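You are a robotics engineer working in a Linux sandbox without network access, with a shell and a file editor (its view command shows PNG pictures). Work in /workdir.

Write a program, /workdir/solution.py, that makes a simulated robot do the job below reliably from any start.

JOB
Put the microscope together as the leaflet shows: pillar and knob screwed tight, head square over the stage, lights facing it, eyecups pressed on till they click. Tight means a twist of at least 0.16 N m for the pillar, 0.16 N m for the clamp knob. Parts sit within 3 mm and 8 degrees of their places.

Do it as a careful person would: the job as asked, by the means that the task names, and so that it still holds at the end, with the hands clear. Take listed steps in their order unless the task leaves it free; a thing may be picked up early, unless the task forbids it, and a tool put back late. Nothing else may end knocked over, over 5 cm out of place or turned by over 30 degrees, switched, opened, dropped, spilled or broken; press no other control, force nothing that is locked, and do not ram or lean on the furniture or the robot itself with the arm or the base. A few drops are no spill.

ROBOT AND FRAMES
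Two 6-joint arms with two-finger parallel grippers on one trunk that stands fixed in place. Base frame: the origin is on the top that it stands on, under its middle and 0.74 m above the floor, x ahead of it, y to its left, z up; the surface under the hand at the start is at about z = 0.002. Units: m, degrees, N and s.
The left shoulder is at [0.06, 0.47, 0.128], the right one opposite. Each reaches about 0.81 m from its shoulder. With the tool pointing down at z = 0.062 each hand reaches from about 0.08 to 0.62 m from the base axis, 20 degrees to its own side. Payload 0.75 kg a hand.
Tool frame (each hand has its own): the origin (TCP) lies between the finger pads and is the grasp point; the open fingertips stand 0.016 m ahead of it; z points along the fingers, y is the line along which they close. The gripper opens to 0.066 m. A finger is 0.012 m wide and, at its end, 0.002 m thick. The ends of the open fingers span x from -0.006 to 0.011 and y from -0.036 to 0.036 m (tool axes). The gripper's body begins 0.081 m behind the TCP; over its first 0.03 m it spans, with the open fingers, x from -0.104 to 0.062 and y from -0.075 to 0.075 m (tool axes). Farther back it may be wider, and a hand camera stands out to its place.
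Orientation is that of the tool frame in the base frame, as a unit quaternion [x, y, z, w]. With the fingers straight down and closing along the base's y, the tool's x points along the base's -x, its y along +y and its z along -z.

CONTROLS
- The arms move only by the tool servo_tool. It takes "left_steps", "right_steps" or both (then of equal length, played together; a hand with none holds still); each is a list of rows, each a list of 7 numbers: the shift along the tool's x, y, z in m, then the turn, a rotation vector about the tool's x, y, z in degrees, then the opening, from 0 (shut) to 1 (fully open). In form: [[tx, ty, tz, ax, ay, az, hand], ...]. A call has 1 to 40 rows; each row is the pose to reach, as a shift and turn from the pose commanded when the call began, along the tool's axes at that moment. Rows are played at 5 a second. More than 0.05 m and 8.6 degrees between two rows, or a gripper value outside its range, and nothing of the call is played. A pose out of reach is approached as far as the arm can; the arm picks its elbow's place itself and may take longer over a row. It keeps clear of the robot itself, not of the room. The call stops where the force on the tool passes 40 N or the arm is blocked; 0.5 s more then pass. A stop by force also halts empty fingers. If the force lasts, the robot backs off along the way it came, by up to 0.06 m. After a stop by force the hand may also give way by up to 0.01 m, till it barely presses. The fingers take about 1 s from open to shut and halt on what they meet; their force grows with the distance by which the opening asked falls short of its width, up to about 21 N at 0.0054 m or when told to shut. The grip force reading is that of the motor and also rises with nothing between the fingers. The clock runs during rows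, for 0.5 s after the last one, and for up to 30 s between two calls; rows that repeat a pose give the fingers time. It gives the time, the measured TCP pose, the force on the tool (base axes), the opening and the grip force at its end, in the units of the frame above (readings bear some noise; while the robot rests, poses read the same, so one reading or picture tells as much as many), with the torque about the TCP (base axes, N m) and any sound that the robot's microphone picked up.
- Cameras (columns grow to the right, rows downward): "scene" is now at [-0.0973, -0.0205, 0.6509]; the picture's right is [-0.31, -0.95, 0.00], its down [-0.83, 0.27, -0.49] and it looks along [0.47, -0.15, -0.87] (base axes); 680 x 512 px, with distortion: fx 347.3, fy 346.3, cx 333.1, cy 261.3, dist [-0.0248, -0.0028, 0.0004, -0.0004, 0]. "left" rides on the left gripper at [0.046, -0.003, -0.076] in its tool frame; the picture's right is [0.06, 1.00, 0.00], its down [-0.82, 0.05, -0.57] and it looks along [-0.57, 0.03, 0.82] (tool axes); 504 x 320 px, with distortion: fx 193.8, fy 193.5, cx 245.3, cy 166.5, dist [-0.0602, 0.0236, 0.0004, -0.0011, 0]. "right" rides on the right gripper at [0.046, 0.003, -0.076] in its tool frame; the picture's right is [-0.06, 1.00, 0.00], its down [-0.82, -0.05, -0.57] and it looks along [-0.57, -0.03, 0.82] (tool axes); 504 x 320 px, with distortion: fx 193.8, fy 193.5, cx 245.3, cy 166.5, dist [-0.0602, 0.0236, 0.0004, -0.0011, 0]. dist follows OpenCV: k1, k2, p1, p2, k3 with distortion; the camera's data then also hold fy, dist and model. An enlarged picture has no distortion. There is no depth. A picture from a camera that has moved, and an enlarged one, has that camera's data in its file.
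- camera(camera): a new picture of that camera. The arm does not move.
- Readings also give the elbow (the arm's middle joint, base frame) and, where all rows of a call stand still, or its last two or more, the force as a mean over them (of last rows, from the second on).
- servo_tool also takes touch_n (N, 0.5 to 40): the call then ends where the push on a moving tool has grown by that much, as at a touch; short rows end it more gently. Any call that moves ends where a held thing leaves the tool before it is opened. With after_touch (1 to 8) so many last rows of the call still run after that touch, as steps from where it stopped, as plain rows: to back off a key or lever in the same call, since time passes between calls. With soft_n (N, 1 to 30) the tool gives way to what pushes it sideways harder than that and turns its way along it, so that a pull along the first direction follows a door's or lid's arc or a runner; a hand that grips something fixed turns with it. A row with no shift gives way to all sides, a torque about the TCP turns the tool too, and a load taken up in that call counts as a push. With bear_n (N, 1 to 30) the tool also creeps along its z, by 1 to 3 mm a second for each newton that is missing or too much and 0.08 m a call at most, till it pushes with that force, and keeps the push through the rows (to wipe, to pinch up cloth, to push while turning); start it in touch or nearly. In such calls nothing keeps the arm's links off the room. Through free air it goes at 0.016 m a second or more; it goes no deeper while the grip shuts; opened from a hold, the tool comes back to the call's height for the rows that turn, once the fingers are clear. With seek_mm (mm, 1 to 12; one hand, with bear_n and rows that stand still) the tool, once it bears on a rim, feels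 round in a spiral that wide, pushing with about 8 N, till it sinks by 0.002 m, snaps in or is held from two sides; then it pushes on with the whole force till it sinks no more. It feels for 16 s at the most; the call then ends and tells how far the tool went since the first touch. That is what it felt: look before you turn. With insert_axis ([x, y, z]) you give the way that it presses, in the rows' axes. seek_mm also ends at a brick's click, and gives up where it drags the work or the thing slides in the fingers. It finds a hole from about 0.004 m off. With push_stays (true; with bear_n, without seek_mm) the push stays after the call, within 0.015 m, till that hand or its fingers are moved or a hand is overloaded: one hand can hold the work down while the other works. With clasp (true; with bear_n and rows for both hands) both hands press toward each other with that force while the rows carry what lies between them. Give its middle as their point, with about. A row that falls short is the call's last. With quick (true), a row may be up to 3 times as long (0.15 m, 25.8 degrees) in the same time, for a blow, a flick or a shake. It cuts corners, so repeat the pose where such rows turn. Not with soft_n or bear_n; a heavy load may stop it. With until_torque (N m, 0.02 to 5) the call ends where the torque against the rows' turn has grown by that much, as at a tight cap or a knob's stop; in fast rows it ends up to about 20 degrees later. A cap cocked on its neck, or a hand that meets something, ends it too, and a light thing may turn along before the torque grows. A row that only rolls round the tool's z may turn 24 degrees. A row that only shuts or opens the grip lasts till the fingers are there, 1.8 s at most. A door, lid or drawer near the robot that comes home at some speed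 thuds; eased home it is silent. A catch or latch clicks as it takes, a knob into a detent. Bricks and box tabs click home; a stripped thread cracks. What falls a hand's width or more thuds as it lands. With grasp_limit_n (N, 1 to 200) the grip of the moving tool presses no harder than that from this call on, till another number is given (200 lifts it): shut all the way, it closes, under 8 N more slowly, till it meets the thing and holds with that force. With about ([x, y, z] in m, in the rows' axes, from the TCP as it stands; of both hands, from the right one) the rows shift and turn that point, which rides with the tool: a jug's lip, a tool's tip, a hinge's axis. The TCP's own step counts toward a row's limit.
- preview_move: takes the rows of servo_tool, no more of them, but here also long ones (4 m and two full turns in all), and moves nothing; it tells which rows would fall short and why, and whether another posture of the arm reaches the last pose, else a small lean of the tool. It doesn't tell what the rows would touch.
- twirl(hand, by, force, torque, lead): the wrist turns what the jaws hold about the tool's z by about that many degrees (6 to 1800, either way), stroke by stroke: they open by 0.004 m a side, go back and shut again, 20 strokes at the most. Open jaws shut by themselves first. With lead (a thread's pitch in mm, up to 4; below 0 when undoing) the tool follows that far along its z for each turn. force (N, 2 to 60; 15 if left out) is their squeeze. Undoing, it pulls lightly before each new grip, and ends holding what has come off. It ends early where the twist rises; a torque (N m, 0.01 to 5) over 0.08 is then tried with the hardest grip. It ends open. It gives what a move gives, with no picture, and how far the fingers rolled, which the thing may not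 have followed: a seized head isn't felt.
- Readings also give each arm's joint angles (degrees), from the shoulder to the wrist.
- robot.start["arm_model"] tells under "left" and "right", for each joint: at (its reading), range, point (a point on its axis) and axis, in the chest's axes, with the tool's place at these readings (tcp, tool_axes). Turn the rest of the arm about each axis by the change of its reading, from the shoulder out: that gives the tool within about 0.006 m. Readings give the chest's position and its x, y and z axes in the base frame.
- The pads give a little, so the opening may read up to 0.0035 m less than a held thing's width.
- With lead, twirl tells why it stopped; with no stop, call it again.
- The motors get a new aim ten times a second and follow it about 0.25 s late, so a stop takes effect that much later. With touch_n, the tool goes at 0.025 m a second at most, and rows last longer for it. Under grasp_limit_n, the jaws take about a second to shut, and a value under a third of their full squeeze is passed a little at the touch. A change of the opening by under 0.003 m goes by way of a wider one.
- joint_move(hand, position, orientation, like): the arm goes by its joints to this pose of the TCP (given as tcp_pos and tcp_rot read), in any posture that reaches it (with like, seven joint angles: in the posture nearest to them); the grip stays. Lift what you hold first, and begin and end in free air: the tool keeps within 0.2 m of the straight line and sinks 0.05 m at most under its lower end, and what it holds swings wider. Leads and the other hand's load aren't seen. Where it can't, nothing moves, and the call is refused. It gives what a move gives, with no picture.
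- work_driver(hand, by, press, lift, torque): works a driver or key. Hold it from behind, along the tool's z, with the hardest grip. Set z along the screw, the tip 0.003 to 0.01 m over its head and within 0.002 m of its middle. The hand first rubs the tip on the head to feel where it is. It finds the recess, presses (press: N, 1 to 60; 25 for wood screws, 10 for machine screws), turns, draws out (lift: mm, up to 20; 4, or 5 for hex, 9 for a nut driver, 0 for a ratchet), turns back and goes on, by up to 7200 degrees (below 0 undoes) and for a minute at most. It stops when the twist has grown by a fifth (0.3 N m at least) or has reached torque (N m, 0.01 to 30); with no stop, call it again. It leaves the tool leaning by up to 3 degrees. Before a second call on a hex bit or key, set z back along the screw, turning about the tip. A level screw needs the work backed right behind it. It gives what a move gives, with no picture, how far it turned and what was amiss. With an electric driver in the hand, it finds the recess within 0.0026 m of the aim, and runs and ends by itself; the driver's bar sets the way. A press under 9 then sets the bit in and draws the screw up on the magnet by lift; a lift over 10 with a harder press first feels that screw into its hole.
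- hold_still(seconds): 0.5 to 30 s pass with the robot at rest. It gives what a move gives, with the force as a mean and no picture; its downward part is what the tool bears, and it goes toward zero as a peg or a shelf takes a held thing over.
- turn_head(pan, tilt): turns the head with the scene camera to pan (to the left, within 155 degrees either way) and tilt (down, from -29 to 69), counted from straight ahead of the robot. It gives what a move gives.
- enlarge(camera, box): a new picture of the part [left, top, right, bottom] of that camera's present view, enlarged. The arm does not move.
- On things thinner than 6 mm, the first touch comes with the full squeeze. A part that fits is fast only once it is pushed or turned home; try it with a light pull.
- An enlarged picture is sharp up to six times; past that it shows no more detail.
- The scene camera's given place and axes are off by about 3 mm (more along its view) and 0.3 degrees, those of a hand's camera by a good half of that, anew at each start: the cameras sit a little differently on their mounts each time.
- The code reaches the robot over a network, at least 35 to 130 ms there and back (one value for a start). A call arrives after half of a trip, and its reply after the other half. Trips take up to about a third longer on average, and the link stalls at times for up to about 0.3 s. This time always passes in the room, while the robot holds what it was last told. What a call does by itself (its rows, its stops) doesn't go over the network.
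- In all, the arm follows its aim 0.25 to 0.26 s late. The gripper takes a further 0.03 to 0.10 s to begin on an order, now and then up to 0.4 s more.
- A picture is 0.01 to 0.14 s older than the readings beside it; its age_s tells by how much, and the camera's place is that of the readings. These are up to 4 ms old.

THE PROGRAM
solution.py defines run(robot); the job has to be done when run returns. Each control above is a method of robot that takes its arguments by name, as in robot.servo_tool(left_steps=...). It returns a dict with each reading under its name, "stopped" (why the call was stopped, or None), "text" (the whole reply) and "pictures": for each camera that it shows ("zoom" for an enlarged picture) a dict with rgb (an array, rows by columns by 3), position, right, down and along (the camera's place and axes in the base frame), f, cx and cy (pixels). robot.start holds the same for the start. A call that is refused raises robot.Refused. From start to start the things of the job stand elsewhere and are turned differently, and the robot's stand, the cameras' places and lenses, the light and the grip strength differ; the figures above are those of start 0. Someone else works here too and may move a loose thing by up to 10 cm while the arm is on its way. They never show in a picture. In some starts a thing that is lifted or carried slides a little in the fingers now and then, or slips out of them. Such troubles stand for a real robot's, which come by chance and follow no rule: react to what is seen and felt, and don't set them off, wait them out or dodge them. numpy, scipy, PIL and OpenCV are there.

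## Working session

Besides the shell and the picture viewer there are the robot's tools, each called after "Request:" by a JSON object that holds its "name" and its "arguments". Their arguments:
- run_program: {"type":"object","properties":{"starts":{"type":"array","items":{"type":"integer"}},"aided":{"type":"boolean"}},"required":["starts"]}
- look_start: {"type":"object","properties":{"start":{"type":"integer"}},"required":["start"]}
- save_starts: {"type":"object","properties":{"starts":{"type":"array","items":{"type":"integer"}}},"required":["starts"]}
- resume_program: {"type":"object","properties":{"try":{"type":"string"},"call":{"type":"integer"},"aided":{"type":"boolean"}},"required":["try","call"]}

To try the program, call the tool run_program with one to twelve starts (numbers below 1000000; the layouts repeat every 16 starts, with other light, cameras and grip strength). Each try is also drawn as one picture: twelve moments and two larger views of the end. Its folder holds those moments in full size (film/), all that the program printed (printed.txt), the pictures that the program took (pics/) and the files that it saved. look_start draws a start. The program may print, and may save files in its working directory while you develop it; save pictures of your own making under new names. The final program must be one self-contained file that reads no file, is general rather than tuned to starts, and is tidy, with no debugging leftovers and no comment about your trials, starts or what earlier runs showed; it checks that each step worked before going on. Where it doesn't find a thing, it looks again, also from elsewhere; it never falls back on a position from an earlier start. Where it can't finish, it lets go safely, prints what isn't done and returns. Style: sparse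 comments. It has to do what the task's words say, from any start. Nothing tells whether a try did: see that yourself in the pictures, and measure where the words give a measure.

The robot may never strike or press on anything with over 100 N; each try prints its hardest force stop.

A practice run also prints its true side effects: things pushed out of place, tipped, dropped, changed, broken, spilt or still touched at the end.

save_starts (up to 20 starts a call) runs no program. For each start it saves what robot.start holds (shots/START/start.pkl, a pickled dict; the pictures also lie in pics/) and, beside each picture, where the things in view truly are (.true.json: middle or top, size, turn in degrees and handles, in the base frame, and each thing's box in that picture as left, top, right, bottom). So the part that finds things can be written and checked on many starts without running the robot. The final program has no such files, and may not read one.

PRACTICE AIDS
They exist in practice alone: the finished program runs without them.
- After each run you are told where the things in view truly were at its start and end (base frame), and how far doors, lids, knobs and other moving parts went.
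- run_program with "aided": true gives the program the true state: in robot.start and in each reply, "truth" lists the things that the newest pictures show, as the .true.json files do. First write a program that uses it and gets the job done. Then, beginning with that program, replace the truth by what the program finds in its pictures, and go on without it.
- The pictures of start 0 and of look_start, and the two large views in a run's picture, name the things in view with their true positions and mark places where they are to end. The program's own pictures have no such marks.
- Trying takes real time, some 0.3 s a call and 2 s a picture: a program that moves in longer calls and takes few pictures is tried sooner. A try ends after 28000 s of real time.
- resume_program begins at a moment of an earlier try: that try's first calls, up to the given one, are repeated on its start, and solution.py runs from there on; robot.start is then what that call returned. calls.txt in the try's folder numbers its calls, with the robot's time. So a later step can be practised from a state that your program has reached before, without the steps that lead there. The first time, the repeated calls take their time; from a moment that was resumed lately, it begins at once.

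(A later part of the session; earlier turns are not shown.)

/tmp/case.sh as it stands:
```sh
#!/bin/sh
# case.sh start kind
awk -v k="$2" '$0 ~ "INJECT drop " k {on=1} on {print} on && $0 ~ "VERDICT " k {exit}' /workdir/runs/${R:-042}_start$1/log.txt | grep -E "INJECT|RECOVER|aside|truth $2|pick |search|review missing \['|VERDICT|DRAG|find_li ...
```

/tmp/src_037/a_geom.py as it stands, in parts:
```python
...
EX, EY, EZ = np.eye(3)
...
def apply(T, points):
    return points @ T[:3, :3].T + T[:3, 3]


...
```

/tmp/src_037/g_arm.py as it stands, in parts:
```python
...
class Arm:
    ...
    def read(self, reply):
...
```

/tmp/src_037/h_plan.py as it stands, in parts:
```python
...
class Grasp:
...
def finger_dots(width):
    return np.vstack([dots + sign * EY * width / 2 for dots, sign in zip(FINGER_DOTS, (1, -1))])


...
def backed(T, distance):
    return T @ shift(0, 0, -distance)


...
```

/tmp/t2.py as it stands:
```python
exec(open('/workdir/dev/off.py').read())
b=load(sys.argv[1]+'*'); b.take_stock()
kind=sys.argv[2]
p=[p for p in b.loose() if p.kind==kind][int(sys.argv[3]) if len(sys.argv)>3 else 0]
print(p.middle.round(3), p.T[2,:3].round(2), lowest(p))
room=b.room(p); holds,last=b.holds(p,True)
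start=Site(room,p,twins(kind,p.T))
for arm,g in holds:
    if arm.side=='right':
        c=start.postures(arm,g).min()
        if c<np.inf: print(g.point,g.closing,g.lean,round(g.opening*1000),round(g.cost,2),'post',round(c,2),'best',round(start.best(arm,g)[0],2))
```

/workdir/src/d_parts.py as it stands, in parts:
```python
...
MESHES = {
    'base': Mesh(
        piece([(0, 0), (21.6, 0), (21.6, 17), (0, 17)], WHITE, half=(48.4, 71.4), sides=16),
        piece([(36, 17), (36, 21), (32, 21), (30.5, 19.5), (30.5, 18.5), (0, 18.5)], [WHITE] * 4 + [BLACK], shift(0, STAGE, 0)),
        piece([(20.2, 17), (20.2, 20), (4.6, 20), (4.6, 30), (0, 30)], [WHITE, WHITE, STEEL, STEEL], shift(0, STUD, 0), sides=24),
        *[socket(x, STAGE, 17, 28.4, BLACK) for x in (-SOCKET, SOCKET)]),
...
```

View /tmp/a.png

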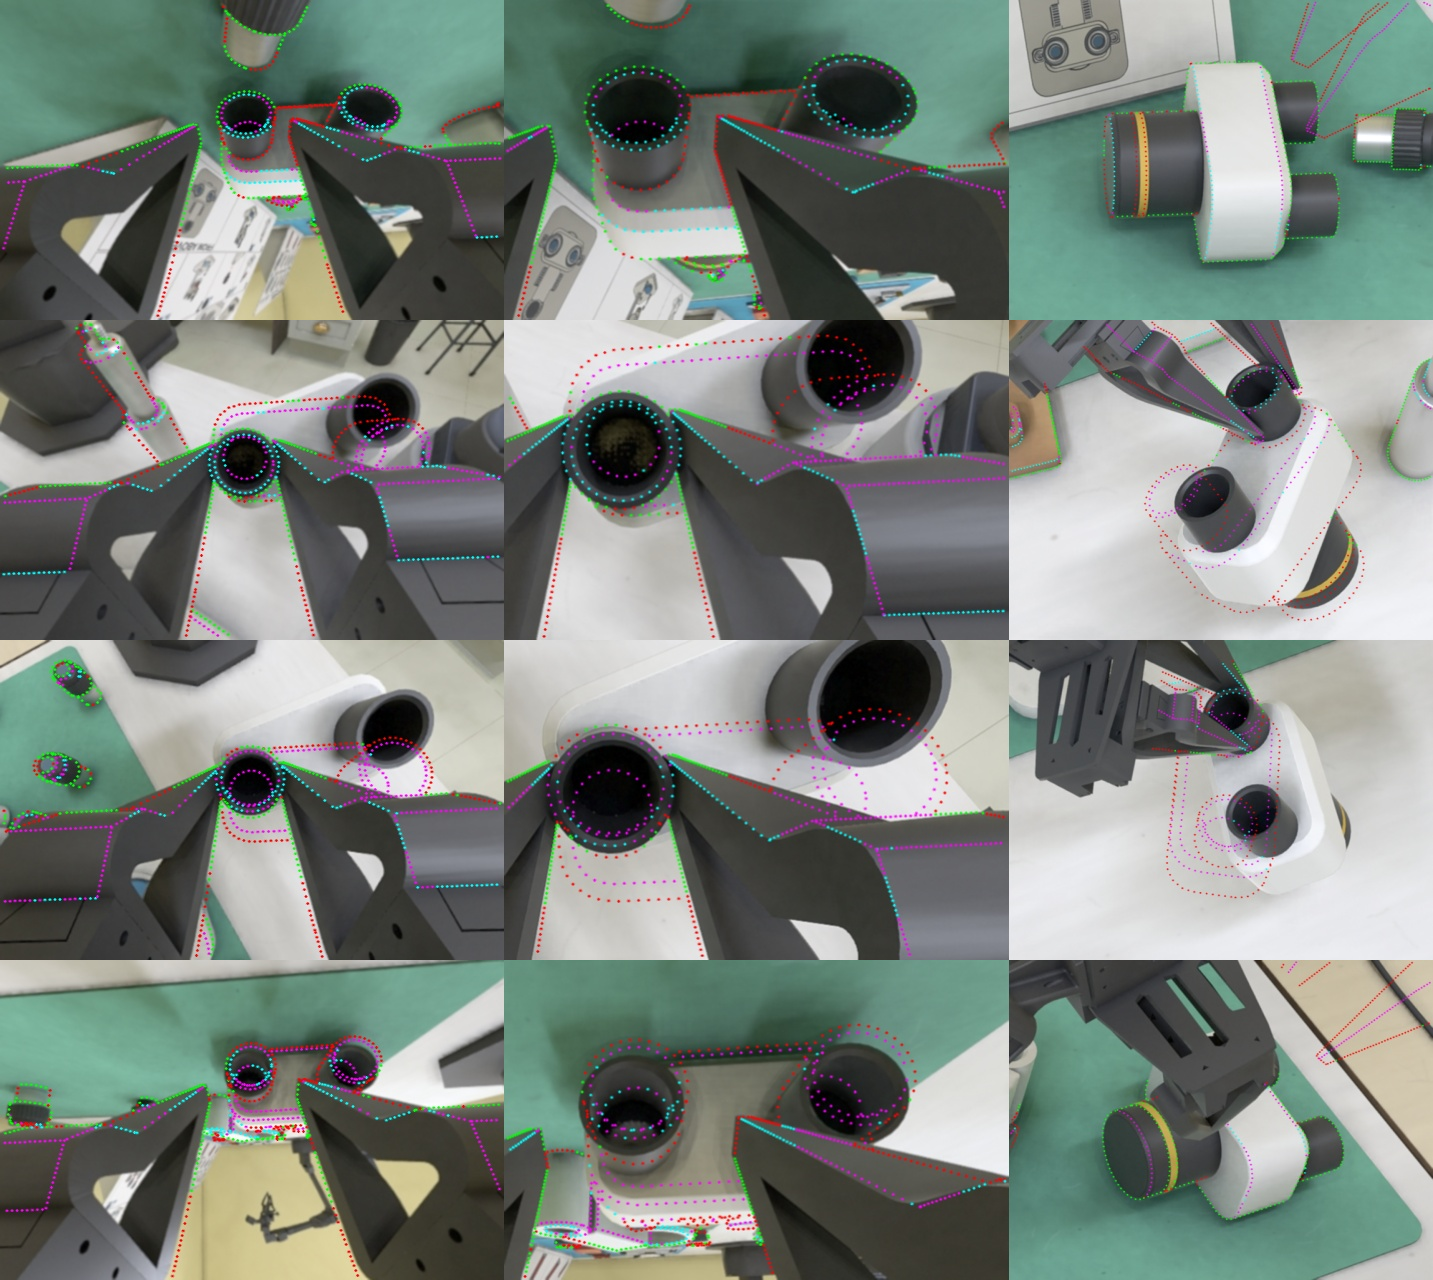

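```bash
cd /workdir; cat > /tmp/t3.py <<'EOF'
exec(open('/workdir/dev/off.py').read())
m=MESHES['bracket']; tree=cKDTree(m.skin)
for x,z,depth in ((25,23.6,4),(26,23.6,3),(25,23.6,2),(26,23.6,4.5),(26.5,23.6,6),(25,23.6,6)):
  for closing in (EY,-EY):
    out=[]
    for lean in (30,45,60):
        for s in (1,-1):
            g=Grasp(m,(x,47.3,z),27.6,closing,s*lean,depth,3,0.009)
            if g.tool[0,2]<0:
                ds=[]
                for extra in (0,0.005,0.009,0.016):
                    hand=np.vstack([apply(backed(g.tool,d),finger_dots(g.width+extra)) for d in (0,0.012,0.024)])
                    d,i=tree.query(hand); ds.append(round(d.min()*1000,1))
                out.append((lean,ds,round(hand[:,0].min()*1000,1)))
    print(x,depth,closing,out)
EOF
python /tmp/t3.py; W=170; for s in 135 139; do echo "== $s"; /tmp/case.sh $s bracket | head -14; done
```

```text
25 4 [0. 1. 0.] [(30, [np.float64(0.4), np.float64(1.5), np.float64(1.3), np.float64(0.5)], np.float64(16.8)), (45, [np.float64(0.6), np.float64(1.5), np.float64(1.1), np.float64(0.7)], np.float64(17.1)), (60, [np.float64(0.6), np.float64(2.5), np.float64(1.9), np.float64(0.2)], np.float64(17.8))]
25 4 [-0. -1. -0.] [(30, [np.float64(0.9), np.float64(3.0), np.float64(2.4), np.float64(0.6)], np.float64(20.4)), (45, [np.float64(0.6), np.float64(2.7), np.float64(3.1), np.float64(0.7)], np.float64(20.0)), (60, [np.float64(0.4), np.float64(2.7), np.float64(3.3), np.float64(1.4)], np.float64(19.9))]
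26 3 [0. 1. 0.] [(30, [np.float64(0.6), np.float64(2.6), np.float64(1.3), np.float64(0.6)], np.float64(18.3)), (45, [np.float64(0.6), np.float64(2.9), np.float64(2.2), np.float64(0.6)], np.float64(18.8)), (60, [np.float64(0.4), np.float64(2.6), np.float64(3.0), np.float64(0.9)], np.float64(19.7))]
26 3 [-0. -1. -0.] [(30, [np.float64(0.4), np.float64(2.7), np.float64(3.1), np.float64(1.7)], np.float64(21.9)), (45, [np.float64(0.6), np.float64(2.7), np.float64(4.1), np.float64(1.6)], np.float64(21.7)), (60, [np.float64(0.4), np.float64(2.9), np.float64(4.6), np.float64(2.3)], np.float64(21.7))]
25 2 [0. 1. 0.] [(30, [np.float64(0.4), np.float64(2.3), np.float64(1.2), np.float64(0.7)], np.float64(17.8)), (45, [np.float64(0.8), np.float64(2.7), np.float64(2.2), np.float64(0.6)], np.float64(18.5)), (60, [np.float64(0.4), np.float64(2.6), np.float64(2.8), np.float64(0.6)], np.float64(19.5))]
25 2 [-0. -1. -0.] [(30, [np.float64(0.6), np.float64(2.7), np.float64(2.8), np.float64(1.3)], np.float64(21.4)), (45, [np.float64(1.0), np.float64(2.8), np.float64(4.0), np.float64(1.8)], np.float64(21.4)), (60, [np.float64(0.6), np.float64(2.9), np.float64(4.4), np.float64(2.0)], np.float64(21.6))]
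26 4.5 [0. 1. 0.] [(30, [np.float64(0.6), np.float64(2.2), np.float64(1.8), np.float64(0.5)], np.float64(17.6)), (45, [np.float64(0.4), np.float64(2.2), np.float64(1.2), np.float64(0.9)], np.float64(17.7)), (60, [np.float64(0.7), np.float64(2.8), np.float64(2.4), np.float64(0.5)], np.float64(18.4))]
26 4.5 [-0. -1. -0.] [(30, [np.float64(0.6), np.float64(2.9), np.float64(2.9), np.float64(1.2)], np.float64(21.2)), (45, [np.float64(0.5), np.float64(2.8), np.float64(3.5), np.float64(0.8)], np.float64(20.6)), (60, [np.float64(0.6), np.float64(2.7), np.float64(3.5), np.float64(1.3)], np.float64(20.4))]
26.5 6 [0. 1. 0.] [(30, [np.float64(0.3), np.float64(1.9), np.float64(1.0), np.float64(0.8)], np.float64(17.3)), (45, [np.float64(0.5), np.float64(1.5), np.float64(1.2), np.float64(0.8)], np.float64(17.1)), (60, [np.float64(0.9), np.float64(1.9), np.float64(1.8), np.float64(0.5)], np.float64(17.6))]
26.5 6 [-0. -1. -0.] [(30, [np.float64(0.7), np.float64(3.0), np.float64(2.5), np.float64(0.8)], np.float64(20.9)), (45, [np.float64(0.6), np.float64(3.0), np.float64(3.2), np.float64(1.1)], np.float64(20.1)), (60, [np.float64(0.7), np.float64(2.7), np.float64(3.0), np.float64(0.7)], np.float64(19.6))]
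25 6 [0. 1. 0.] [(30, [np.float64(0.5), np.float64(0.8), np.float64(0.4), np.float64(0.9)], np.float64(15.8)), (45, [np.float64(0.4), np.float64(0.7), np.float64(0.6), np.float64(0.7)], np.float64(15.6)), (60, [np.float64(0.6), np.float64(0.8), np.float64(0.9), np.float64(0.7)], np.float64(16.1))]
25 6 [-0. -1. -0.] [(30, [np.float64(0.7), np.float64(2.9), np.float64(1.8), np.float64(0.6)], np.float64(19.4)), (45, [np.float64(0.8), np.float64(3.0), np.float64(2.2), np.float64(0.9)], np.float64(18.6)), (60, [np.float64(0.7), np.float64(2.8), np.float64(2.0), np.float64(0.8)], np.float64(18.1))]
== 135
[437 518s] INJECT drop bracket [ 377.6 -259.1 213.8] lowest 191
[439 522s] RECOVER Trouble('injected drop') 
[457 536s] aside bracket at [ 298. -571.6 283.1] up [-0.0, 0.13, 0.99] right lean -7.5 depth 10.0 open 48 end [ 58.5 -180. 2. ] up [-0.0, 0.0, 1.0] 
[479 568s] RECOVER Lost('the bracket is not where it was') look:1703 < look:2385 < set_down:1893 < put_aside:1931 < run:2494
[498 585s] aside pillar at [ 442. -345.8 73.8] up [-0.0, 0.0, 1.0] right lean -15.0 depth 13.0 open 46 end [ 120. -180. 2.] up [-0.0, 0.0, 1.0] 
[511 614s] pick pillar width 29.1 of 30.0 
[540 641s] truth bracket est-true [-3. 0.5 -1.6] true [0.36, -0.31, 0.035] yaw 134.0 (est 133.7) tilt 90 (est 90.3) [-0.016, 0.087]
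[540 641s] aside bracket at [ 357. -309.5 33.4] up [-0.95, -0.3, -0.0] none 
[540 641s] aside head at [ 298.4 -349.1 52.6] up [-0.0, 0.0, 1.0] right lean 15 depth 6.5 open 66 end [ 300. -460. 2.] up [-0.0, 0.0, 1.0] 
[551 654s] pick head width 54.7 of 55.0 
[568 667s] aside bracket at [ 357. -309.5 33.4] up [-0.95, -0.3, -0.0] right lean 0 depth 10.0 open 58 end [ 398.5 -377.7 33. ] up [-1.0, 0.0, 0.0] 
[581 680s] pick bracket width 44.4 of 42.4 
[593 686s] truth bracket est-true [-5. 1.7 1.5] true [0.446, -0.401, 0.044] yaw -1.0 (est 98.5) tilt 90 (est 90.5) [0.01, 0.078]
[603 695s] truth bracket est-true [-1.7 -0.1 -2.4] true [0.454, -0.402, 0.035] yaw -179.0 (est -179.6) tilt 90 (est 90.3) [-0.016, 0.087]
== 139
[435 529s] INJECT drop bracket [ 282.1 -156.6 159.2] lowest 136
[437 532s] RECOVER Trouble('injected drop') 
[454 544s] aside bracket at [ 241.2 -548.5 285.7] up [-0.01, 0.15, 0.99] right lean 7.5 depth 10.0 open 48 end [ 58.5 -180. 2. ] up [-0.0, 0.0, 1.0] 
[476 578s] RECOVER Lost('the bracket is not where it was') look:1703 < look:2385 < set_down:1893 < put_aside:1931 < run:2494
[498 616s] RECOVER Lost('the bracket is not where it was') look:1703 < look:2385 < inspect:1671 < size_up:2158 < choose:2184 < choose:2479 < fill:2231 < run:2498
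[515 627s] aside head at [ 201. -352.2 52.7] up [-0.04, -0.01, 1.0] none 
[519 650s] RECOVER Lost('the bracket is not where it was') look:1703 < look:2385 < inspect:1671 < size_up:2158 < choose:2184 < choose:2479 < fill:2231 < run:2498
[536 661s] VERDICT bracket:FAILED/3/129s
```

```bash
cd /workdir; export W=175; for c in "136 pillar" "143 pillar" "128 light" "130 light" "132 knob" "137 eyecup" "128 eyecup"; do echo "== $c"; /tmp/case.sh $c | grep -v "injected drop" | head -14; done
```

```text
== 136 pillar
[291 355s] INJECT drop pillar [ 226.6 -171.1 123.6] lowest 49
[310 370s] aside pillar at [ 269.8 -559.3 291.7] up [0.02, 0.01, 1.0] right lean 0.0 depth 13.0 open 46 end [ 280. -480. 2.] up [-0.0, 0.0, 1.0] 
[347 426s] RECOVER Lost('the pillar is not where it was') look:1703 < look:2385 < set_down:1893 < put_aside:1931 < run:2494
[370 448s] truth pillar est-true [ 3.6 2.8 -1.5] true [-0.002, -0.066, 0.015] yaw -46.0 (est -46.5) tilt 90 (est 90.1) [-0.006, 0.036]
[370 448s] aside pillar at [ 1.6 -63.2 13.5] up [0.96, 0.27, -0.0] none 
[370 448s] DRAG [ 1.6 -63.2 13.5]
[397 481s] truth pillar est-true [ 3.5 3.1 -1.3] true [-0.002, -0.066, 0.015] yaw -46.0 (est 140.0) tilt 90 (est 90.6) [-0.006, 0.036]
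[397 481s] aside pillar at [ 1.5 -62.9 13.7] up [1.0, -0.09, -0.01] none 
[397 481s] DRAG [ 1.5 -62.9 13.7]
[425 516s] truth pillar est-true [ 3.4 3.5 -1.4] true [-0.002, -0.066, 0.015] yaw -46.0 (est -66.2) tilt 90 (est 90.3) [-0.006, 0.036]
[425 516s] aside pillar at [ 1.4 -62.5 13.6] up [1.0, 0.02, -0.01] none 
[425 516s] DRAG [ 1.4 -62.5 13.6]
[452 547s] truth pillar est-true [ 3.3 2.9 -1.4] true [-0.002, -0.065, 0.015] yaw -47.0 (est -48.2) tilt 90 (est 90.4) [-0.006, 0.036]
[452 547s] aside pillar at [ 1.3 -62.1 13.6] up [0.97, 0.23, -0.01] none 
== 143 pillar
[328 404s] INJECT drop pillar [ 245. -124.6 120.6] lowest 47
[347 420s] aside pillar at [ 271. -558.8 291.2] up [0.0, 0.01, 1.0] right lean 0.0 depth 13.0 open 46 end [ 100. -260. 2.] up [-0.0, 0.0, 1.0] 
[353 426s] truth pillar est-true [-3.3 -4.9 26. ] true [0.105, -0.255, 0.075] yaw -117.0 (est 74.7) tilt 19 (est 1.0) [-0.001, 0.15]
[354 433s] > servo_tool {} F [0.3, 0.7, 0.1] T w 0.0191 | stops so far: 1, the hardest at 52 N / stopped in row 4 (right hand): the force on the tool passed its limit at 52 N 
[354 433s] RECOVER Trouble('the right arm was stopped: stopped in row 4 (right hand): the force on the tool passed its limit at 52 N (the readings are from after the stop); th
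[371 445s] aside pillar at [ 271.9 -560.8 288.8] up [0.02, 0.0, 1.0] right lean 0.0 depth 13.0 open 46 end [ 460. -160. 2.] up [-0.0, 0.0, 1.0] 
[377 473s] > servo_tool {} F [4.8, 3.2, 0.8] T w 0.0197 | stops so far: 2, the hardest at 52 N / stopped in row 2 (right hand): the force on the tool passed its limit at 41 N 
[377 473s] RECOVER Trouble('the right arm was stopped: stopped in row 2 (right hand): the force on the tool passed its limit at 41 N (the readings are from after the stop); th
[394 485s] aside pillar at [ 270. -560.9 293.3] up [0.04, 0.02, 1.0] right lean 0.0 depth 13.0 open 46 end [ 460. -160. 2.] up [-0.0, 0.0, 1.0] 
[400 497s] > servo_tool {} F [5.6, 5.0, -0.8] T w 0.0193 | stops so far: 3, the hardest at 52 N / stopped in row 2 (right hand): the force on the tool passed its limit at 46 N
[400 497s] RECOVER Trouble('the right arm was stopped: stopped in row 2 (right hand): the force on the tool passed its limit at 46 N (the readings are from after the stop); th
[417 509s] VERDICT pillar:FAILED/3/102s
== 128 light
[178 229s] INJECT drop light [ 168.1 -160.2 155.3] lowest 131
[196 246s] aside light at [ 281. -554.4 297.5] up [-0.04, 0.7, 0.71] right lean -45.0 depth 2.5 open 32 end [ 150. -204. 5.5] up [-0.04, 0.71, 0.71] cpu 6
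[202 260s] find_lie turned light 137 up [0.24, -0.23, 0.94] lowest 24.2
[209 269s] find_lie turned light 33 up [-0.25, 0.64, 0.73] lowest 1.3
[209 269s] RECOVER Lost('the light is not where it was') look:1703 < look:2385 < set_down:1893 < put_aside:1931 < run:2494
[229 297s] truth light est-true [-0.5 -5. 0.1] true [0.072, -0.046, 0.008] yaw 20.0 (est 19.4) tilt 90 (est 89.6) [-0.001, 0.016]
[229 297s] plan light at [ 71.5 -51. 8.1] cost 10.57 direct False right lean -52.5 depth 2.5 open 32 end [ 309.7 -254.4 23.8] cpu 6
[241 317s] pick light width 14.5 of 15.6 
[242 318s] RECOVER Trouble('the right arm falls short') follow:1003 < glide:1034 < glide:2444 < lift:1830 < fill:2239 < run:2498
[245 321s] RECOVER Trouble('the right arm falls short') follow:1003 < glide:1034 < glide:2444 < lift:1830 < withdraw:2258 < recover:2275 < run:2491
[248 324s] VERDICT light:FAILED/3/91s
== 130 light
[163 196s] INJECT drop light [ 212.4 -146.1 102.9] lowest 69
[180 210s] aside light at [ 257. -554.5 300.3] up [-0.62, 0.0, 0.78] right lean 37.5 depth 7.0 open 32 end [360.1 75.1 7. ] up [-0.95, 0.0, 0.31] 
[196 235s] find_lie turned light 22 up [-0.89, 0.3, 0.34] lowest 3.2
[196 235s] RECOVER Lost('the light is not where it was') look:1703 < look:2385 < set_down:1893 < put_aside:1931 < run:2494
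[216 264s] find_lie turned light 115 up [0.31, -0.69, 0.65] lowest 12.8
[216 264s] RECOVER Lost('the light is not where it was') look:1703 < look:2385 < inspect:1671 < size_up:2158 < choose:2184 < choose:2479 < fill:2231 < run:2498
[235 291s] find_lie turned light 25 up [-0.84, 0.15, 0.52] lowest 14.4
[235 291s] RECOVER Lost('the light is not where it was') look:1703 < look:2385 < inspect:1671 < size_up:2158 < choose:2184 < choose:2479 < fill:2231 < run:2498
[250 301s] VERDICT light:FAILED/3/101s
== 132 knob
[427 512s] INJECT drop knob [277.2 -25.6 121.1] lowest 109
[447 529s] aside knob at [ 273.2 -559.5 294. ] up [0.01, -0.0, 1.0] right lean 0.0 depth 10.0 open 49 end [ 380. -480. 2.] up [-0.0, 0.0, 1.0] 
[460 543s] RECOVER Lost('the knob is not where it was') look:1703 < look:2385 < set_down:1893 < put_aside:1931 < run:2494
[481 563s] find_lie turned knob 178 up [0.01, -0.02, -1.0] lowest 4.1
[482 563s] truth knob est-true [ 0.2 -1.8 0.5] true [0.348, 0.063, 0.014] yaw 147.0 (est 179.9) tilt 180 (est 178.6) [0.002, 0.025]
[482 563s] aside knob at [348.2 61.2 14.5] up [0.02, 0.02, -1.0] none cpu 32
[482 563s] aside eyecup at [432.6 111.1 10.4] up [0.01, 0.01, 1.0] left lean -15 depth 8.0 open 54 end [260. 60. 2.] up [0.0, -0.0, 1.0] 
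[486 603s] RECOVER Lost('the eyecup is not where it was') watch:1572 < approach:1803 < pick:1817 < fill:2237 < run:2498
[503 613s] aside knob at [348.2 61.2 14.5] up [0.02, 0.02, -1.0] none cpu 26
[503 613s] aside eyecup at [369. 104.6 10.4] up [0.0, 0.0, 1.0] left lean -15 depth 8.0 open 54 end [260. 60. 2.] up [0.0, -0.0, 1.0] 
[520 661s] pick eyecup width 33.2 of 38.0 cpu 3
[538 676s] aside knob at [348.2 61.2 14.5] up [0.02, 0.02, -1.0] none cpu 25
[538 676s] aside eyecup at [261.1 59.5 11.5] up [-0.0, -0.01, 1.0] right lean 0 depth 8.0 open 54 end [ 380. -480. 2.] up [-0.0, -0.0, 1.0] 
[553 723s] pick eyecup width 33.3 of 38.0 
== 137 eyecup
[927 1051s] INJECT drop eyecup [ 419.2 -246.7 112.1] lowest 102
[946 1065s] aside eyecup at [ 268.6 -562.7 291.1] up [0.02, 0.01, 1.0] right lean 0.0 depth 8.0 open 54 end [ 460. -480. 2.] up [-0.0, 0.0, 1.0] 
[960 1080s] RECOVER Lost('the eyecup is not where it was') look:1703 < look:2385 < set_down:1893 < put_aside:1931 < run:2494
[977 1090s] review missing ['eyecup'] 
[995 1104s] search missing [] cpu 5
[998 1108s] RECOVER Lost('the eyecup is not where it was') look:1703 < look:2385 < inspect:1671 < size_up:2158 < choose:2184 < choose:2479 < fill:2231 < run:2498
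[1015 1115s] review missing ['eyecup'] 
[1022 1124s] search missing [] 
[1028 1134s] aside head at [ 133.4 -133.7 26.5] up [0.0, 1.0, -0.02] none 
[1032 1136s] find_lie turned eyecup 77 up [0.85, 0.53, -0.07] lowest -3.8
[1032 1136s] RECOVER Lost('the eyecup is not where it was') look:1703 < look:2385 < inspect:1671 < size_up:2158 < choose:2184 < choose:2479 < fill:2231 < run:2498
[1049 1147s] review missing ['eyecup'] 
[1049 1147s] VERDICT eyecup:FAILED/3/93s
== 128 eyecup
[888 959s] INJECT drop eyecup [306.3 -40.3 184.6] lowest 175
[906 973s] aside eyecup at [ 265.9 -558.3 285. ] up [-0.27, 0.0, 0.96] right lean -15.0 depth 8.0 open 54 end [ 480. -480. 2.] up [-0.0, 0.0, 1.0] 
[919 988s] RECOVER Lost('the eyecup is not where it was') look:1703 < look:2385 < set_down:1893 < put_aside:1931 < run:2494
[937 1004s] RECOVER Lost('the eyecup is not where it was') look:1703 < look:2385 < inspect:1671 < size_up:2158 < choose:2184 < choose:2479 < fill:2231 < run:2498
[955 1019s] RECOVER Lost('the eyecup is not where it was') look:1703 < look:2385 < inspect:1671 < size_up:2158 < choose:2184 < choose:2479 < fill:2231 < run:2498
[970 1027s] VERDICT eyecup:FAILED/3/66s
```

```bash
cd /workdir; cat src/g_arm.py | sed -n 1,175p; cat > /tmp/show.py <<'EOF'
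import cv2, numpy as np, sys, glob
ims=[]
for a in sys.argv[1:]:
    r,n=a.split(':'); r=r if '_' in r else '042_start'+r
    f=sorted(glob.glob(f'/workdir/runs/{r}/look*.jpg'),key=lambda f:abs(int(f.split('look')[1][:4])-int(n)))[0]
    i=cv2.imread(f); i=cv2.resize(i,None,fx=.8,fy=.8,interpolation=cv2.INTER_AREA); cv2.putText(i,a,(4,18),0,.6,(0,0,255),2); ims.append(i)
w=max(i.shape[1] for i in ims)
cv2.imwrite('/tmp/a.png',np.vstack([np.pad(i,((0,0),(0,w-i.shape[1]),(0,0))) for i in ims]))
EOF
python /tmp/show.py 130:216 137:998 128:937 139:498 131:1153
```

```text
# ---------------------------------------------------------------- the arms

WIDEST = 0.066
PLAY = vec(0.32, 0.46, 0.53, 0.21, 0.11, 0.33)  # degrees by which friction keeps each joint behind its aim
STIFFNESS = 2000  # N for each m by which the aim lies too deep
SAG = vec(0, -0.65, -0.55, 0.1, 0, 0)


class Trouble(Exception):
    pass


def fell_short(reply):
    return 'out of reach' in reply['text']


def zoom_box(view, points, border):
    at = view.project(points)
    low, high = np.maximum(at.min(0) - border, 0), np.minimum(at.max(0) + border, view.size)
    return [int(v) for v in np.r_[low, high]] if np.all(high - low > 12) else None


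class Eye(Body):
    """One of the robot's cameras, on the head or on an arm."""

    def __init__(self, robot, name, picture, hand=None):
        super().__init__(parent=hand)
        self.robot, self.name = robot, name
        self.T, self.white = camera_pose(picture), white_of(picture)
        self.lens = view_of(picture, self, self.white)

    def view(self, balance=False):
        picture = self.robot.camera(camera=self.name)['pictures'][self.name]
        if balance:
            self.white = white_of(picture)
        return view_of(picture, self, self.white)

    def zoom(self, points, border=8):
        """A list with an enlarged view of the points, or with none if they are out of sight."""
        box = zoom_box(self.lens, points, border)
        return [view_of(self.robot.enlarge(camera=self.name, box=box)['pictures']['zoom'], self, self.white)] if box else []

    def tiles(self, box, across, down):
        us, vs = np.linspace(box[0], box[2], across + 1), np.linspace(box[1], box[3], down + 1)
        pairs = [np.array([[us[i], vs[j]], [us[i + 1], vs[j + 1]]]) for i in range(across) for j in range(down)]
        return [view for pair in pairs for view in self.zoom(self.lens.eye + self.lens.rays(pair), 3)]


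class Arm:
    """An arm, with a running estimate of how its true joints and hand differ from their readings."""

    def __init__(self, robot, side):
        self.robot, self.side = robot, side
        self.hand = Body(PALM)
        self.fingers = [Body(mesh, parent=self.hand) for mesh in FINGERS]
        self.error = np.zeros(12)
        self.spread = np.diag(np.r_[1.2, 1.2, 1.5, 2.2, 2.5, 2.5, [3 * MM] * 3, [0.006] * 3] ** 2)
        self.q, self.held, self.grasp, self.opening, self.pinch = None, None, None, WIDEST, WIDEST
        self.calibrated, self.clicked, self.drags = False, False, []
        self.read(robot.start)
        self.aim, self.play = self.q, PLAY
        self.eye = Eye(robot, side, robot.start['pictures'][side], self.hand)

    @property
    def T(self):
        return self.hand.T

    def true(self, q):
        return moved(chain(self.side, q + self.error[:6])[0], self.error[6:])

    def reach(self, poses, margin=1.0):
        """The readings at which the hand truly has these poses; NaN where it can't."""
        q = joints_for(self.side, rot(-self.error[9:]) @ poses[..., :3, :3], poses[..., :3, 3] - self.error[6:9]) - self.error[:6]
        good = np.all((q > LIMITS[:, 0] + margin) & (q < LIMITS[:, 1] - margin), -1) & (q[..., 4] > 8)
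        return np.where(good[..., None], q, np.nan)

    def joints(self, T, margin=1.0):
        q = self.reach(T, margin)
        return None if np.isnan(q).any() else q

    def near(self, T):
        q = self.joints(T, -5)
        if q is None:
            raise Trouble(f'the {self.side} arm does not reach')
        return q

    def note(self, T, q):
        """Takes up a reading of the tool's pose, with joint angles that are near it."""
        weight = np.repeat([1 / (0.1 * MM), 1 / 0.001], 3)
        J = weight[:, None] * jacobian(self.side, q)
        q = q + np.linalg.solve(J.T @ J + np.eye(6) / 0.3 ** 2, J.T @ (weight * gap(chain(self.side, q)[0], T)))
        if self.q is not None:
            travel = np.abs(q - self.q)
            self.spread += np.diag(np.r_[0.03 ** 2 * (travel + travel.mean()), np.repeat([0.1 * MM, 0.0002], 3) ** 2 * (travel.sum() + 10)])
        self.q, self.hand.T = q, self.true(q)

    def read(self, reply):
        value = lambda name: reply[f'{self.side}_{name}']
        self.note(pose(Rotation.from_quat(value('tcp_rot')).as_matrix(), value('tcp_pos')),
                  np.delete(value('joint angles'), 2) * MIRROR[self.side])
        self.width, self.force, self.torque = value('grip_width'), vec(*value('force')), vec(*value('torque'))
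        for finger, sign in zip(self.fingers, (1, -1)):
            finger.local = shift(0, sign * self.width / 2, 0)
        return reply

    def slopes(self):
        return np.hstack([jacobian(self.side, self.q + self.error[:6]), np.eye(6)])

    def doubt(self):
        A = self.slopes()
        return np.linalg.inv(A @ self.spread @ A.T)

    def learn(self, covariance):
        """Takes up the hand's pose as the pictures have just shown it."""
        A, seen = self.slopes(), self.T
        before = A @ self.spread @ A.T
        gain = self.spread @ A.T @ np.linalg.inv(before)
        self.error += gain @ gap(self.true(self.q), seen)
        self.error[6:] += gap(self.true(self.q), seen)
        self.spread += gain @ (covariance + np.linalg.inv(doubt(0.4, 0.12)) - before) @ gain.T

    def links(self):
        """Bodies that enclose the upper arm and the forearm."""
        places = chain(self.side, self.q)[1]
        return [Body(LINK, pose(swing(EZ, b - a), a)) for a, b in zip(places[1:3], places[2:4])]

    def servo(self, rows, aim=None, **options):
        reply = self.read(self.robot.servo_tool(**{self.side + '_steps': [[float(v) for v in row] for row in rows]}, **options))
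        self.clicked |= any(f'heard: {sound}' in reply['text'] for sound in ('snap', 'click'))
        if 'commanded pose is now the measured' in reply['text']:
            self.aim = self.q - SAG
        elif fell_short(reply):
            self.aim = self.q
        elif aim is not None:
            self.aim = aim
        return reply

    def stay(self, rows=1, **options):
        return self.servo([[0] * 6 + [self.opening / WIDEST]] * rows, **options)

    def grip(self, opening, newtons=200):
        self.opening = min(opening, WIDEST)
        self.stay(2, grasp_limit_n=newtons)
        self.pinch = self.width

    def slipped(self):
        return self.held is not None and self.opening == 0 and abs(self.width - self.pinch) > 3 * MM

    def press(self, newtons, rows=5, slide=np.zeros(3), **options):
        """Pushes straight down, at one place or along a level slide."""
        now, lower, onward = (chain(self.side, q)[0] for q in (self.q, *(self.near(shift(d) @ self.T) for d in (-0.01 * EZ, slide))))
        axis, step = (apply(inv(now), T[:3, 3]) for T in (lower, onward))
        steps = [np.r_[step * k / rows, 0, 0, 0, self.opening / WIDEST] for k in range(1, rows + 1)]
        reply = self.servo(np.round(steps, 6), bear_n=newtons, insert_axis=[float(v) for v in unit(axis)], **options)
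        sunk = self.near(raised(self.T, -newtons / STIFFNESS))
        if not reply['stopped']:
            self.aim = sunk + np.clip(8 * (sunk - self.q), -self.play, self.play)

    def touch_down(self, newtons):
        before = np.inf
        while self.T[2, 3] < before - 1.5 * MM:
            before = self.T[2, 3]
            self.press(newtons)

    def relax(self):
        """Takes the aim back to where the arm stands, so that it presses on nothing."""
        step = inv(chain(self.side, self.aim + SAG)[0]) @ chain(self.side, self.q + SAG)[0]
        self.servo([np.r_[s * step[:3, 3], s * np.degrees(rotvec(step)), self.opening / WIDEST] for s in (0.5, 1)], self.q)

    def roll(self, to, stride=23, **options):
        """Turns the last joint to that angle; tells whether something stopped it."""
        steps = np.linspace(0, to - self.aim[5], int(abs(to - self.aim[5]) / stride) + 2)[1:]
        stopped = self.servo([[0, 0, 0, 0, 0, a, self.opening / WIDEST] for a in steps], **options)['stopped']
```

View /tmp/a.png

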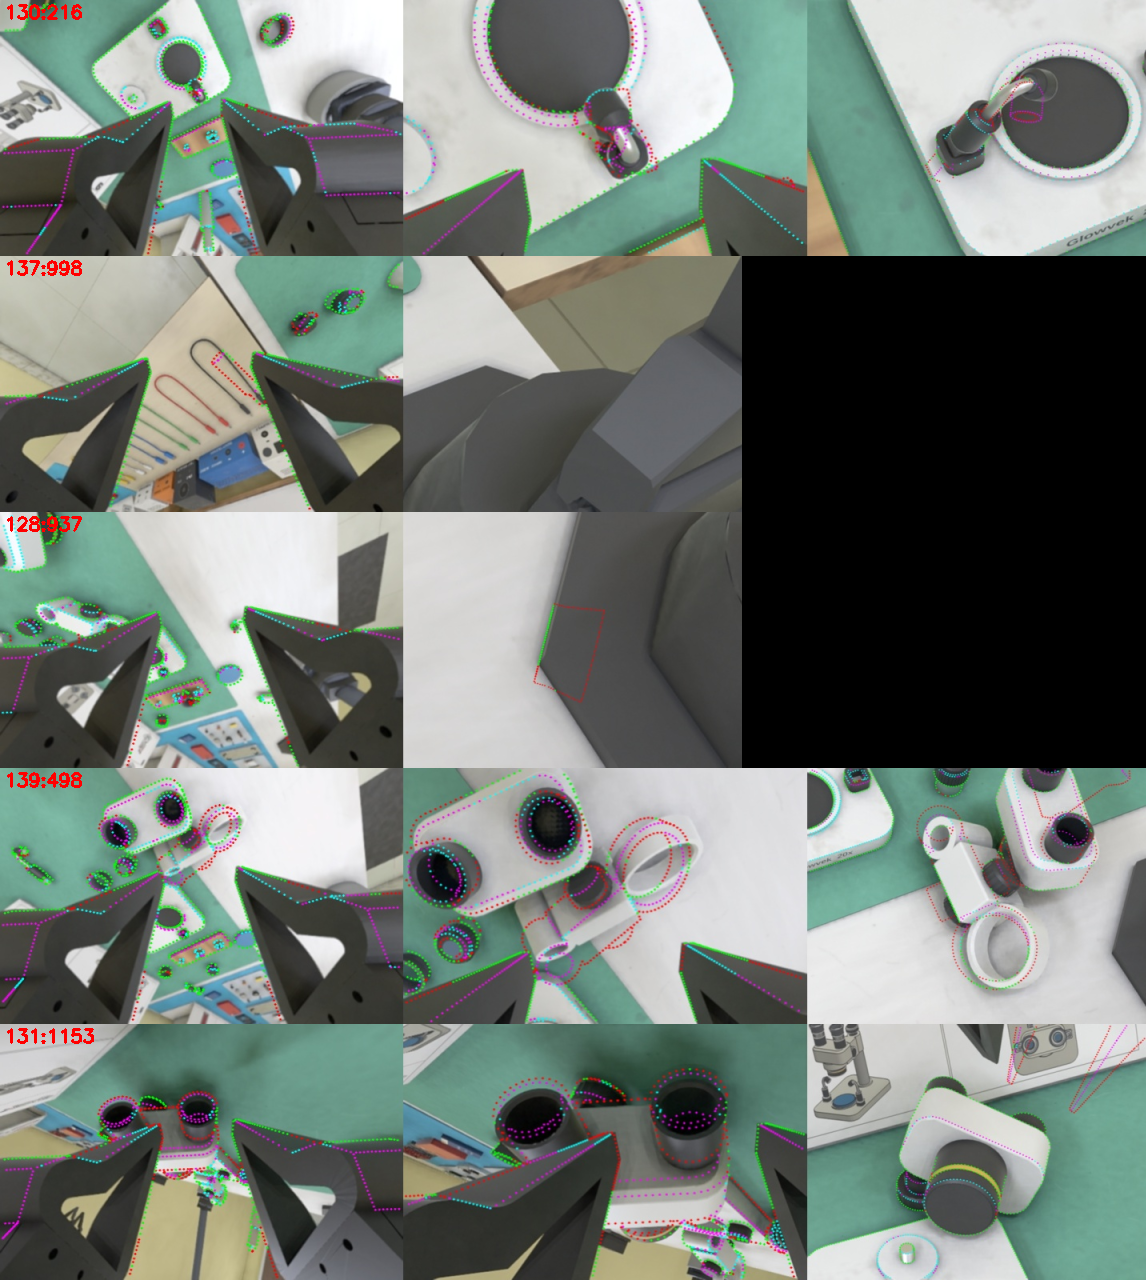

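```bash
cd /workdir; sed -n 175,245p src/g_arm.py; grep -n "def grounded" -A14 src/f_scan.py; cat dev/sub.py; python /tmp/t2.py 042_start132/step_knob_538 knob | head -40; ls runs/042_start132/*knob* runs/042_start130/recover_4*
```

```text
        stopped = self.servo([[0, 0, 0, 0, 0, a, self.opening / WIDEST] for a in steps], **options)['stopped']
        self.aim = np.r_[self.aim[:5], self.q[5]]
        return bool(stopped)

    def twist(self, degrees):
        """Turns a little further, and gives the twist on the held part, without the wrist's own drag."""
        self.servo([[0, 0, 0, 0, 0, degrees, self.opening / WIDEST]], self.aim + np.r_[0, 0, 0, 0, 0, degrees])
        return self.torque[2] - np.clip(np.median(self.drags or [0.1]), 0.04, 0.2)

    def follow(self, path, touching=False):
        """Plays joint angles, a row each, aiming ahead of the joints' friction."""
        for first in range(0, len(path), 20):
            part = np.vstack([(self.q + path[first]) / 2] * (first > 0) + list(path[first:first + 20]))
            start, before, rows, play = self.q, self.q, [], self.play
            lead = old_lead = np.clip(self.aim - self.q, -play, play)
            origin = inv(chain(self.side, self.aim + SAG)[0])
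            for q in part:
                lead = np.clip(lead + 8 * (q - before), -play, play)
                step, before = origin @ chain(self.side, q + lead + SAG)[0], q
                rows.append(np.r_[step[:3, 3], np.degrees(rotvec(step)), self.opening / WIDEST])
            reply = self.servo(rows, before + lead)
            if reply['stopped']:
                raise Trouble(f'the {self.side} arm was stopped: {reply["stopped"]}')
            if self.slipped():
                raise Trouble(f'the {self.held.kind} has slipped')
            if fell_short(reply):
                if norm(gap(self.T, self.true(before))[:3]) > 0.008:
                    raise Trouble(f'the {self.side} arm falls short')
            elif not touching:
                if np.abs(before - start).max() < 2:
                    beyond = np.clip((self.q - before) * np.sign(lead), -0.2, 0.2) * (np.abs(lead - old_lead) > 1.5 * play)
                    self.play = np.clip(play - 0.2 * beyond, 0.4 * PLAY, 1.4 * PLAY)
                driven = (np.abs(self.q - start) > 0.25) & (np.abs(lead) == play)
                self.aim = self.q + np.where(driven, np.sign(lead) * self.play, np.clip(self.aim - self.q, -self.play, self.play))

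    def paced(self, stations, stride):
        """Rows through the joint angles of the stations, with a gentle start and end."""
        fine = np.concatenate([np.linspace(a, b, int(np.abs(b - a).max() / 4) + 2) for a, b in zip(stations, stations[1:])])
        poses = [chain(self.side, q)[0] for q in fine]
        steps = np.array([gap(a, b) for a, b in zip(poses, poses[1:])])
        cost = np.maximum(np.linalg.norm(steps[:, :3], axis=1) / stride, np.degrees(np.linalg.norm(steps[:, 3:], axis=1)) / 6.5)
        way = np.r_[0, np.cumsum(cost + 1e-9)]
        speeds = np.r_[0.5, np.ones(int(way[-1])), 0.5] if way[-1] > 0.2 else np.ones(1)
        marks = np.cumsum(speeds) / speeds.sum() * way[-1]
        return np.column_stack([np.interp(marks, way, column) for column in fine.T])

    def line(self, A, B, margin=1.0):
        """Joint angles along the straight line between two poses, or None."""
        d = gap(A, B)
        stations = [self.joints(moved(A, d * s), margin) for s in np.linspace(0, 1, int(norm(d[:3]) / 0.015) + 2)]
        if any(q is None for q in stations) or np.abs(np.diff(stations, axis=0)).max() > 45:
            return None
        return stations

    def glide(self, T, stride=0.015, touching=False):
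        stations = self.line(self.T, T, -5)
        if stations is None:
            raise Trouble(f'the {self.side} arm has no straight way')
        self.follow(self.paced([self.q] + stations[1:], stride), touching)

    def settle(self, T, mm=0.8, point=np.zeros(3)):
        """Brings a point that rides on the hand to its place."""
        for tries in range(6):
            miss = apply(T, point) - apply(self.T, point)
            slack = mm * (1 + 0.1 * tries)
            if norm(miss * (1, 1, 0.6)) < slack * MM and np.degrees(norm(gap(self.T, T)[3:])) < max(slack, 0.8):
                break
            self.glide(T)
163:def grounded(kind, T, base):
164-    """Whether a part in this pose rests beside the base or on it, and not in it or in the air."""
165-    x, y, z = np.abs(apply(inv(base.T) @ T, MESHES[kind].skin)).T
166-    over = (x < 0.058) & (y < 0.081)
167-    return z[over].min(initial=1) > 0.011 and (z.min() < 0.011 or over.mean() > 0.2)
168-
169-
170-def overlap(view, a, b):
171-    """Whether two bodies claim the same room or, if they are alike, the same piece of the view."""
172-    a, b = sorted((a, b), key=lambda body: body.mesh.radius)
173-    if norm(a.middle - b.middle) > a.mesh.radius + b.mesh.radius or {a.kind, b.kind} in [{'light', kind} for kind in FLAT]:
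174-        return False
175-    mine, its = (apply(body.T, body.mesh.skin) for body in (a, b))
176-    if a.kind == b.kind and np.mean(cKDTree(view.project(its)).query(view.project(mine))[0] < 2) > 0.6:
177-        return True
def sub(path, *pairs):
    path='/workdir/'+path
    s=open(path).read()
    for a,b in zip(pairs[::2],pairs[1::2]):
        if isinstance(a,tuple): a=s[s.index(a[0]):s.index(a[1],s.index(a[0]))] if a[1] else s[s.index(a[0]):]
        assert a in s,(path,a)
        s=s.replace(a,b)
    open(path,'w').write(s)
[0.35 0.06 0.01] [ 0.02  0.02 -1.  ] 0.0026834100774252682
[ 0.   0.  17.5] [0. 1. 0.] -165 49 0.0 post 0.29 best inf
[ 0.   0.  17.5] [0. 1. 0.] -150 49 0.0 post 0.62 best inf
[ 0.   0.  17.5] [0. 1. 0.] -135 49 0.0 post 1.33 best inf
[ 0.   0.  17.5] [0. 1. 0.] -120 49 0.0 post 2.35 best inf
[ 0.   0.  17.5] [0. 1. 0.] 120 49 0.0 post 2.42 best inf
[ 0.   0.  17.5] [0. 1. 0.] 135 49 0.0 post 1.34 best inf
[ 0.   0.  17.5] [0. 1. 0.] 150 49 0.0 post 0.57 best inf
[ 0.   0.  17.5] [0. 1. 0.] 165 49 0.0 post 0.14 best inf
[ 0.   0.  17.5] [0. 1. 0.] -165 42 0.6 post 0.29 best inf
[ 0.   0.  17.5] [0. 1. 0.] -150 42 0.6 post 0.62 best inf
[ 0.   0.  17.5] [0. 1. 0.] -135 42 0.6 post 1.33 best inf
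[ 0.   0.  17.5] [0. 1. 0.] -120 42 0.6 post 2.35 best inf
[ 0.   0.  17.5] [0. 1. 0.] 120 42 0.6 post 2.42 best inf
[ 0.   0.  17.5] [0. 1. 0.] 135 42 0.6 post 1.34 best inf
[ 0.   0.  17.5] [0. 1. 0.] 150 42 0.6 post 0.57 best inf
[ 0.   0.  17.5] [0. 1. 0.] 165 42 0.6 post 0.14 best inf
[ 0.   0.  17.5] [0. 1. 0.] -165 49 3.0 post 0.29 best inf
[ 0.   0.  17.5] [0. 1. 0.] -150 49 3.0 post 0.62 best inf
[ 0.   0.  17.5] [0. 1. 0.] -135 49 3.0 post 1.33 best inf
[ 0.   0.  17.5] [0. 1. 0.] -120 49 3.0 post 2.35 best inf
[ 0.   0.  17.5] [0. 1. 0.] 120 49 3.0 post 2.42 best inf
[ 0.   0.  17.5] [0. 1. 0.] 135 49 3.0 post 1.34 best inf
[ 0.   0.  17.5] [0. 1. 0.] 150 49 3.0 post 0.57 best inf
[ 0.   0.  17.5] [0. 1. 0.] 165 49 3.0 post 0.14 best inf
[ 0.   0.  17.5] [0. 1. 0.] -165 42 3.6 post 0.29 best inf
[ 0.   0.  17.5] [0. 1. 0.] -150 42 3.6 post 0.62 best inf
[ 0.   0.  17.5] [0. 1. 0.] -135 42 3.6 post 1.33 best inf
[ 0.   0.  17.5] [0. 1. 0.] -120 42 3.6 post 2.35 best inf
[ 0.   0.  17.5] [0. 1. 0.] 120 42 3.6 post 2.42 best inf
[ 0.   0.  17.5] [0. 1. 0.] 135 42 3.6 post 1.34 best inf
[ 0.   0.  17.5] [0. 1. 0.] 150 42 3.6 post 0.57 best inf
[ 0.   0.  17.5] [0. 1. 0.] 165 42 3.6 post 0.14 best inf
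[0. 0. 6.] [0. 1. 0.] -165 36 3.0 post 0.3 best 0.52
[0. 0. 6.] [0. 1. 0.] -120 36 3.0 post 2.35 best inf
[0. 0. 6.] [0. 1. 0.] -165 29 3.6 post 0.3 best 0.52
[0. 0. 6.] [0. 1. 0.] -120 29 3.6 post 2.35 best inf
runs/042_start130/recover_40.pkl
runs/042_start130/recover_462.pkl
runs/042_start130/recover_479.pkl
runs/042_start130/recover_496.pkl
runs/042_start132/step_knob_366.pkl
runs/042_start132/step_knob_409.pkl
runs/042_start132/step_knob_477.pkl
runs/042_start132/step_knob_503.pkl
runs/042_start132/step_knob_538.pkl
runs/042_start132/step_knob_572.pkl
runs/042_start132/step_knob_603.pkl
```

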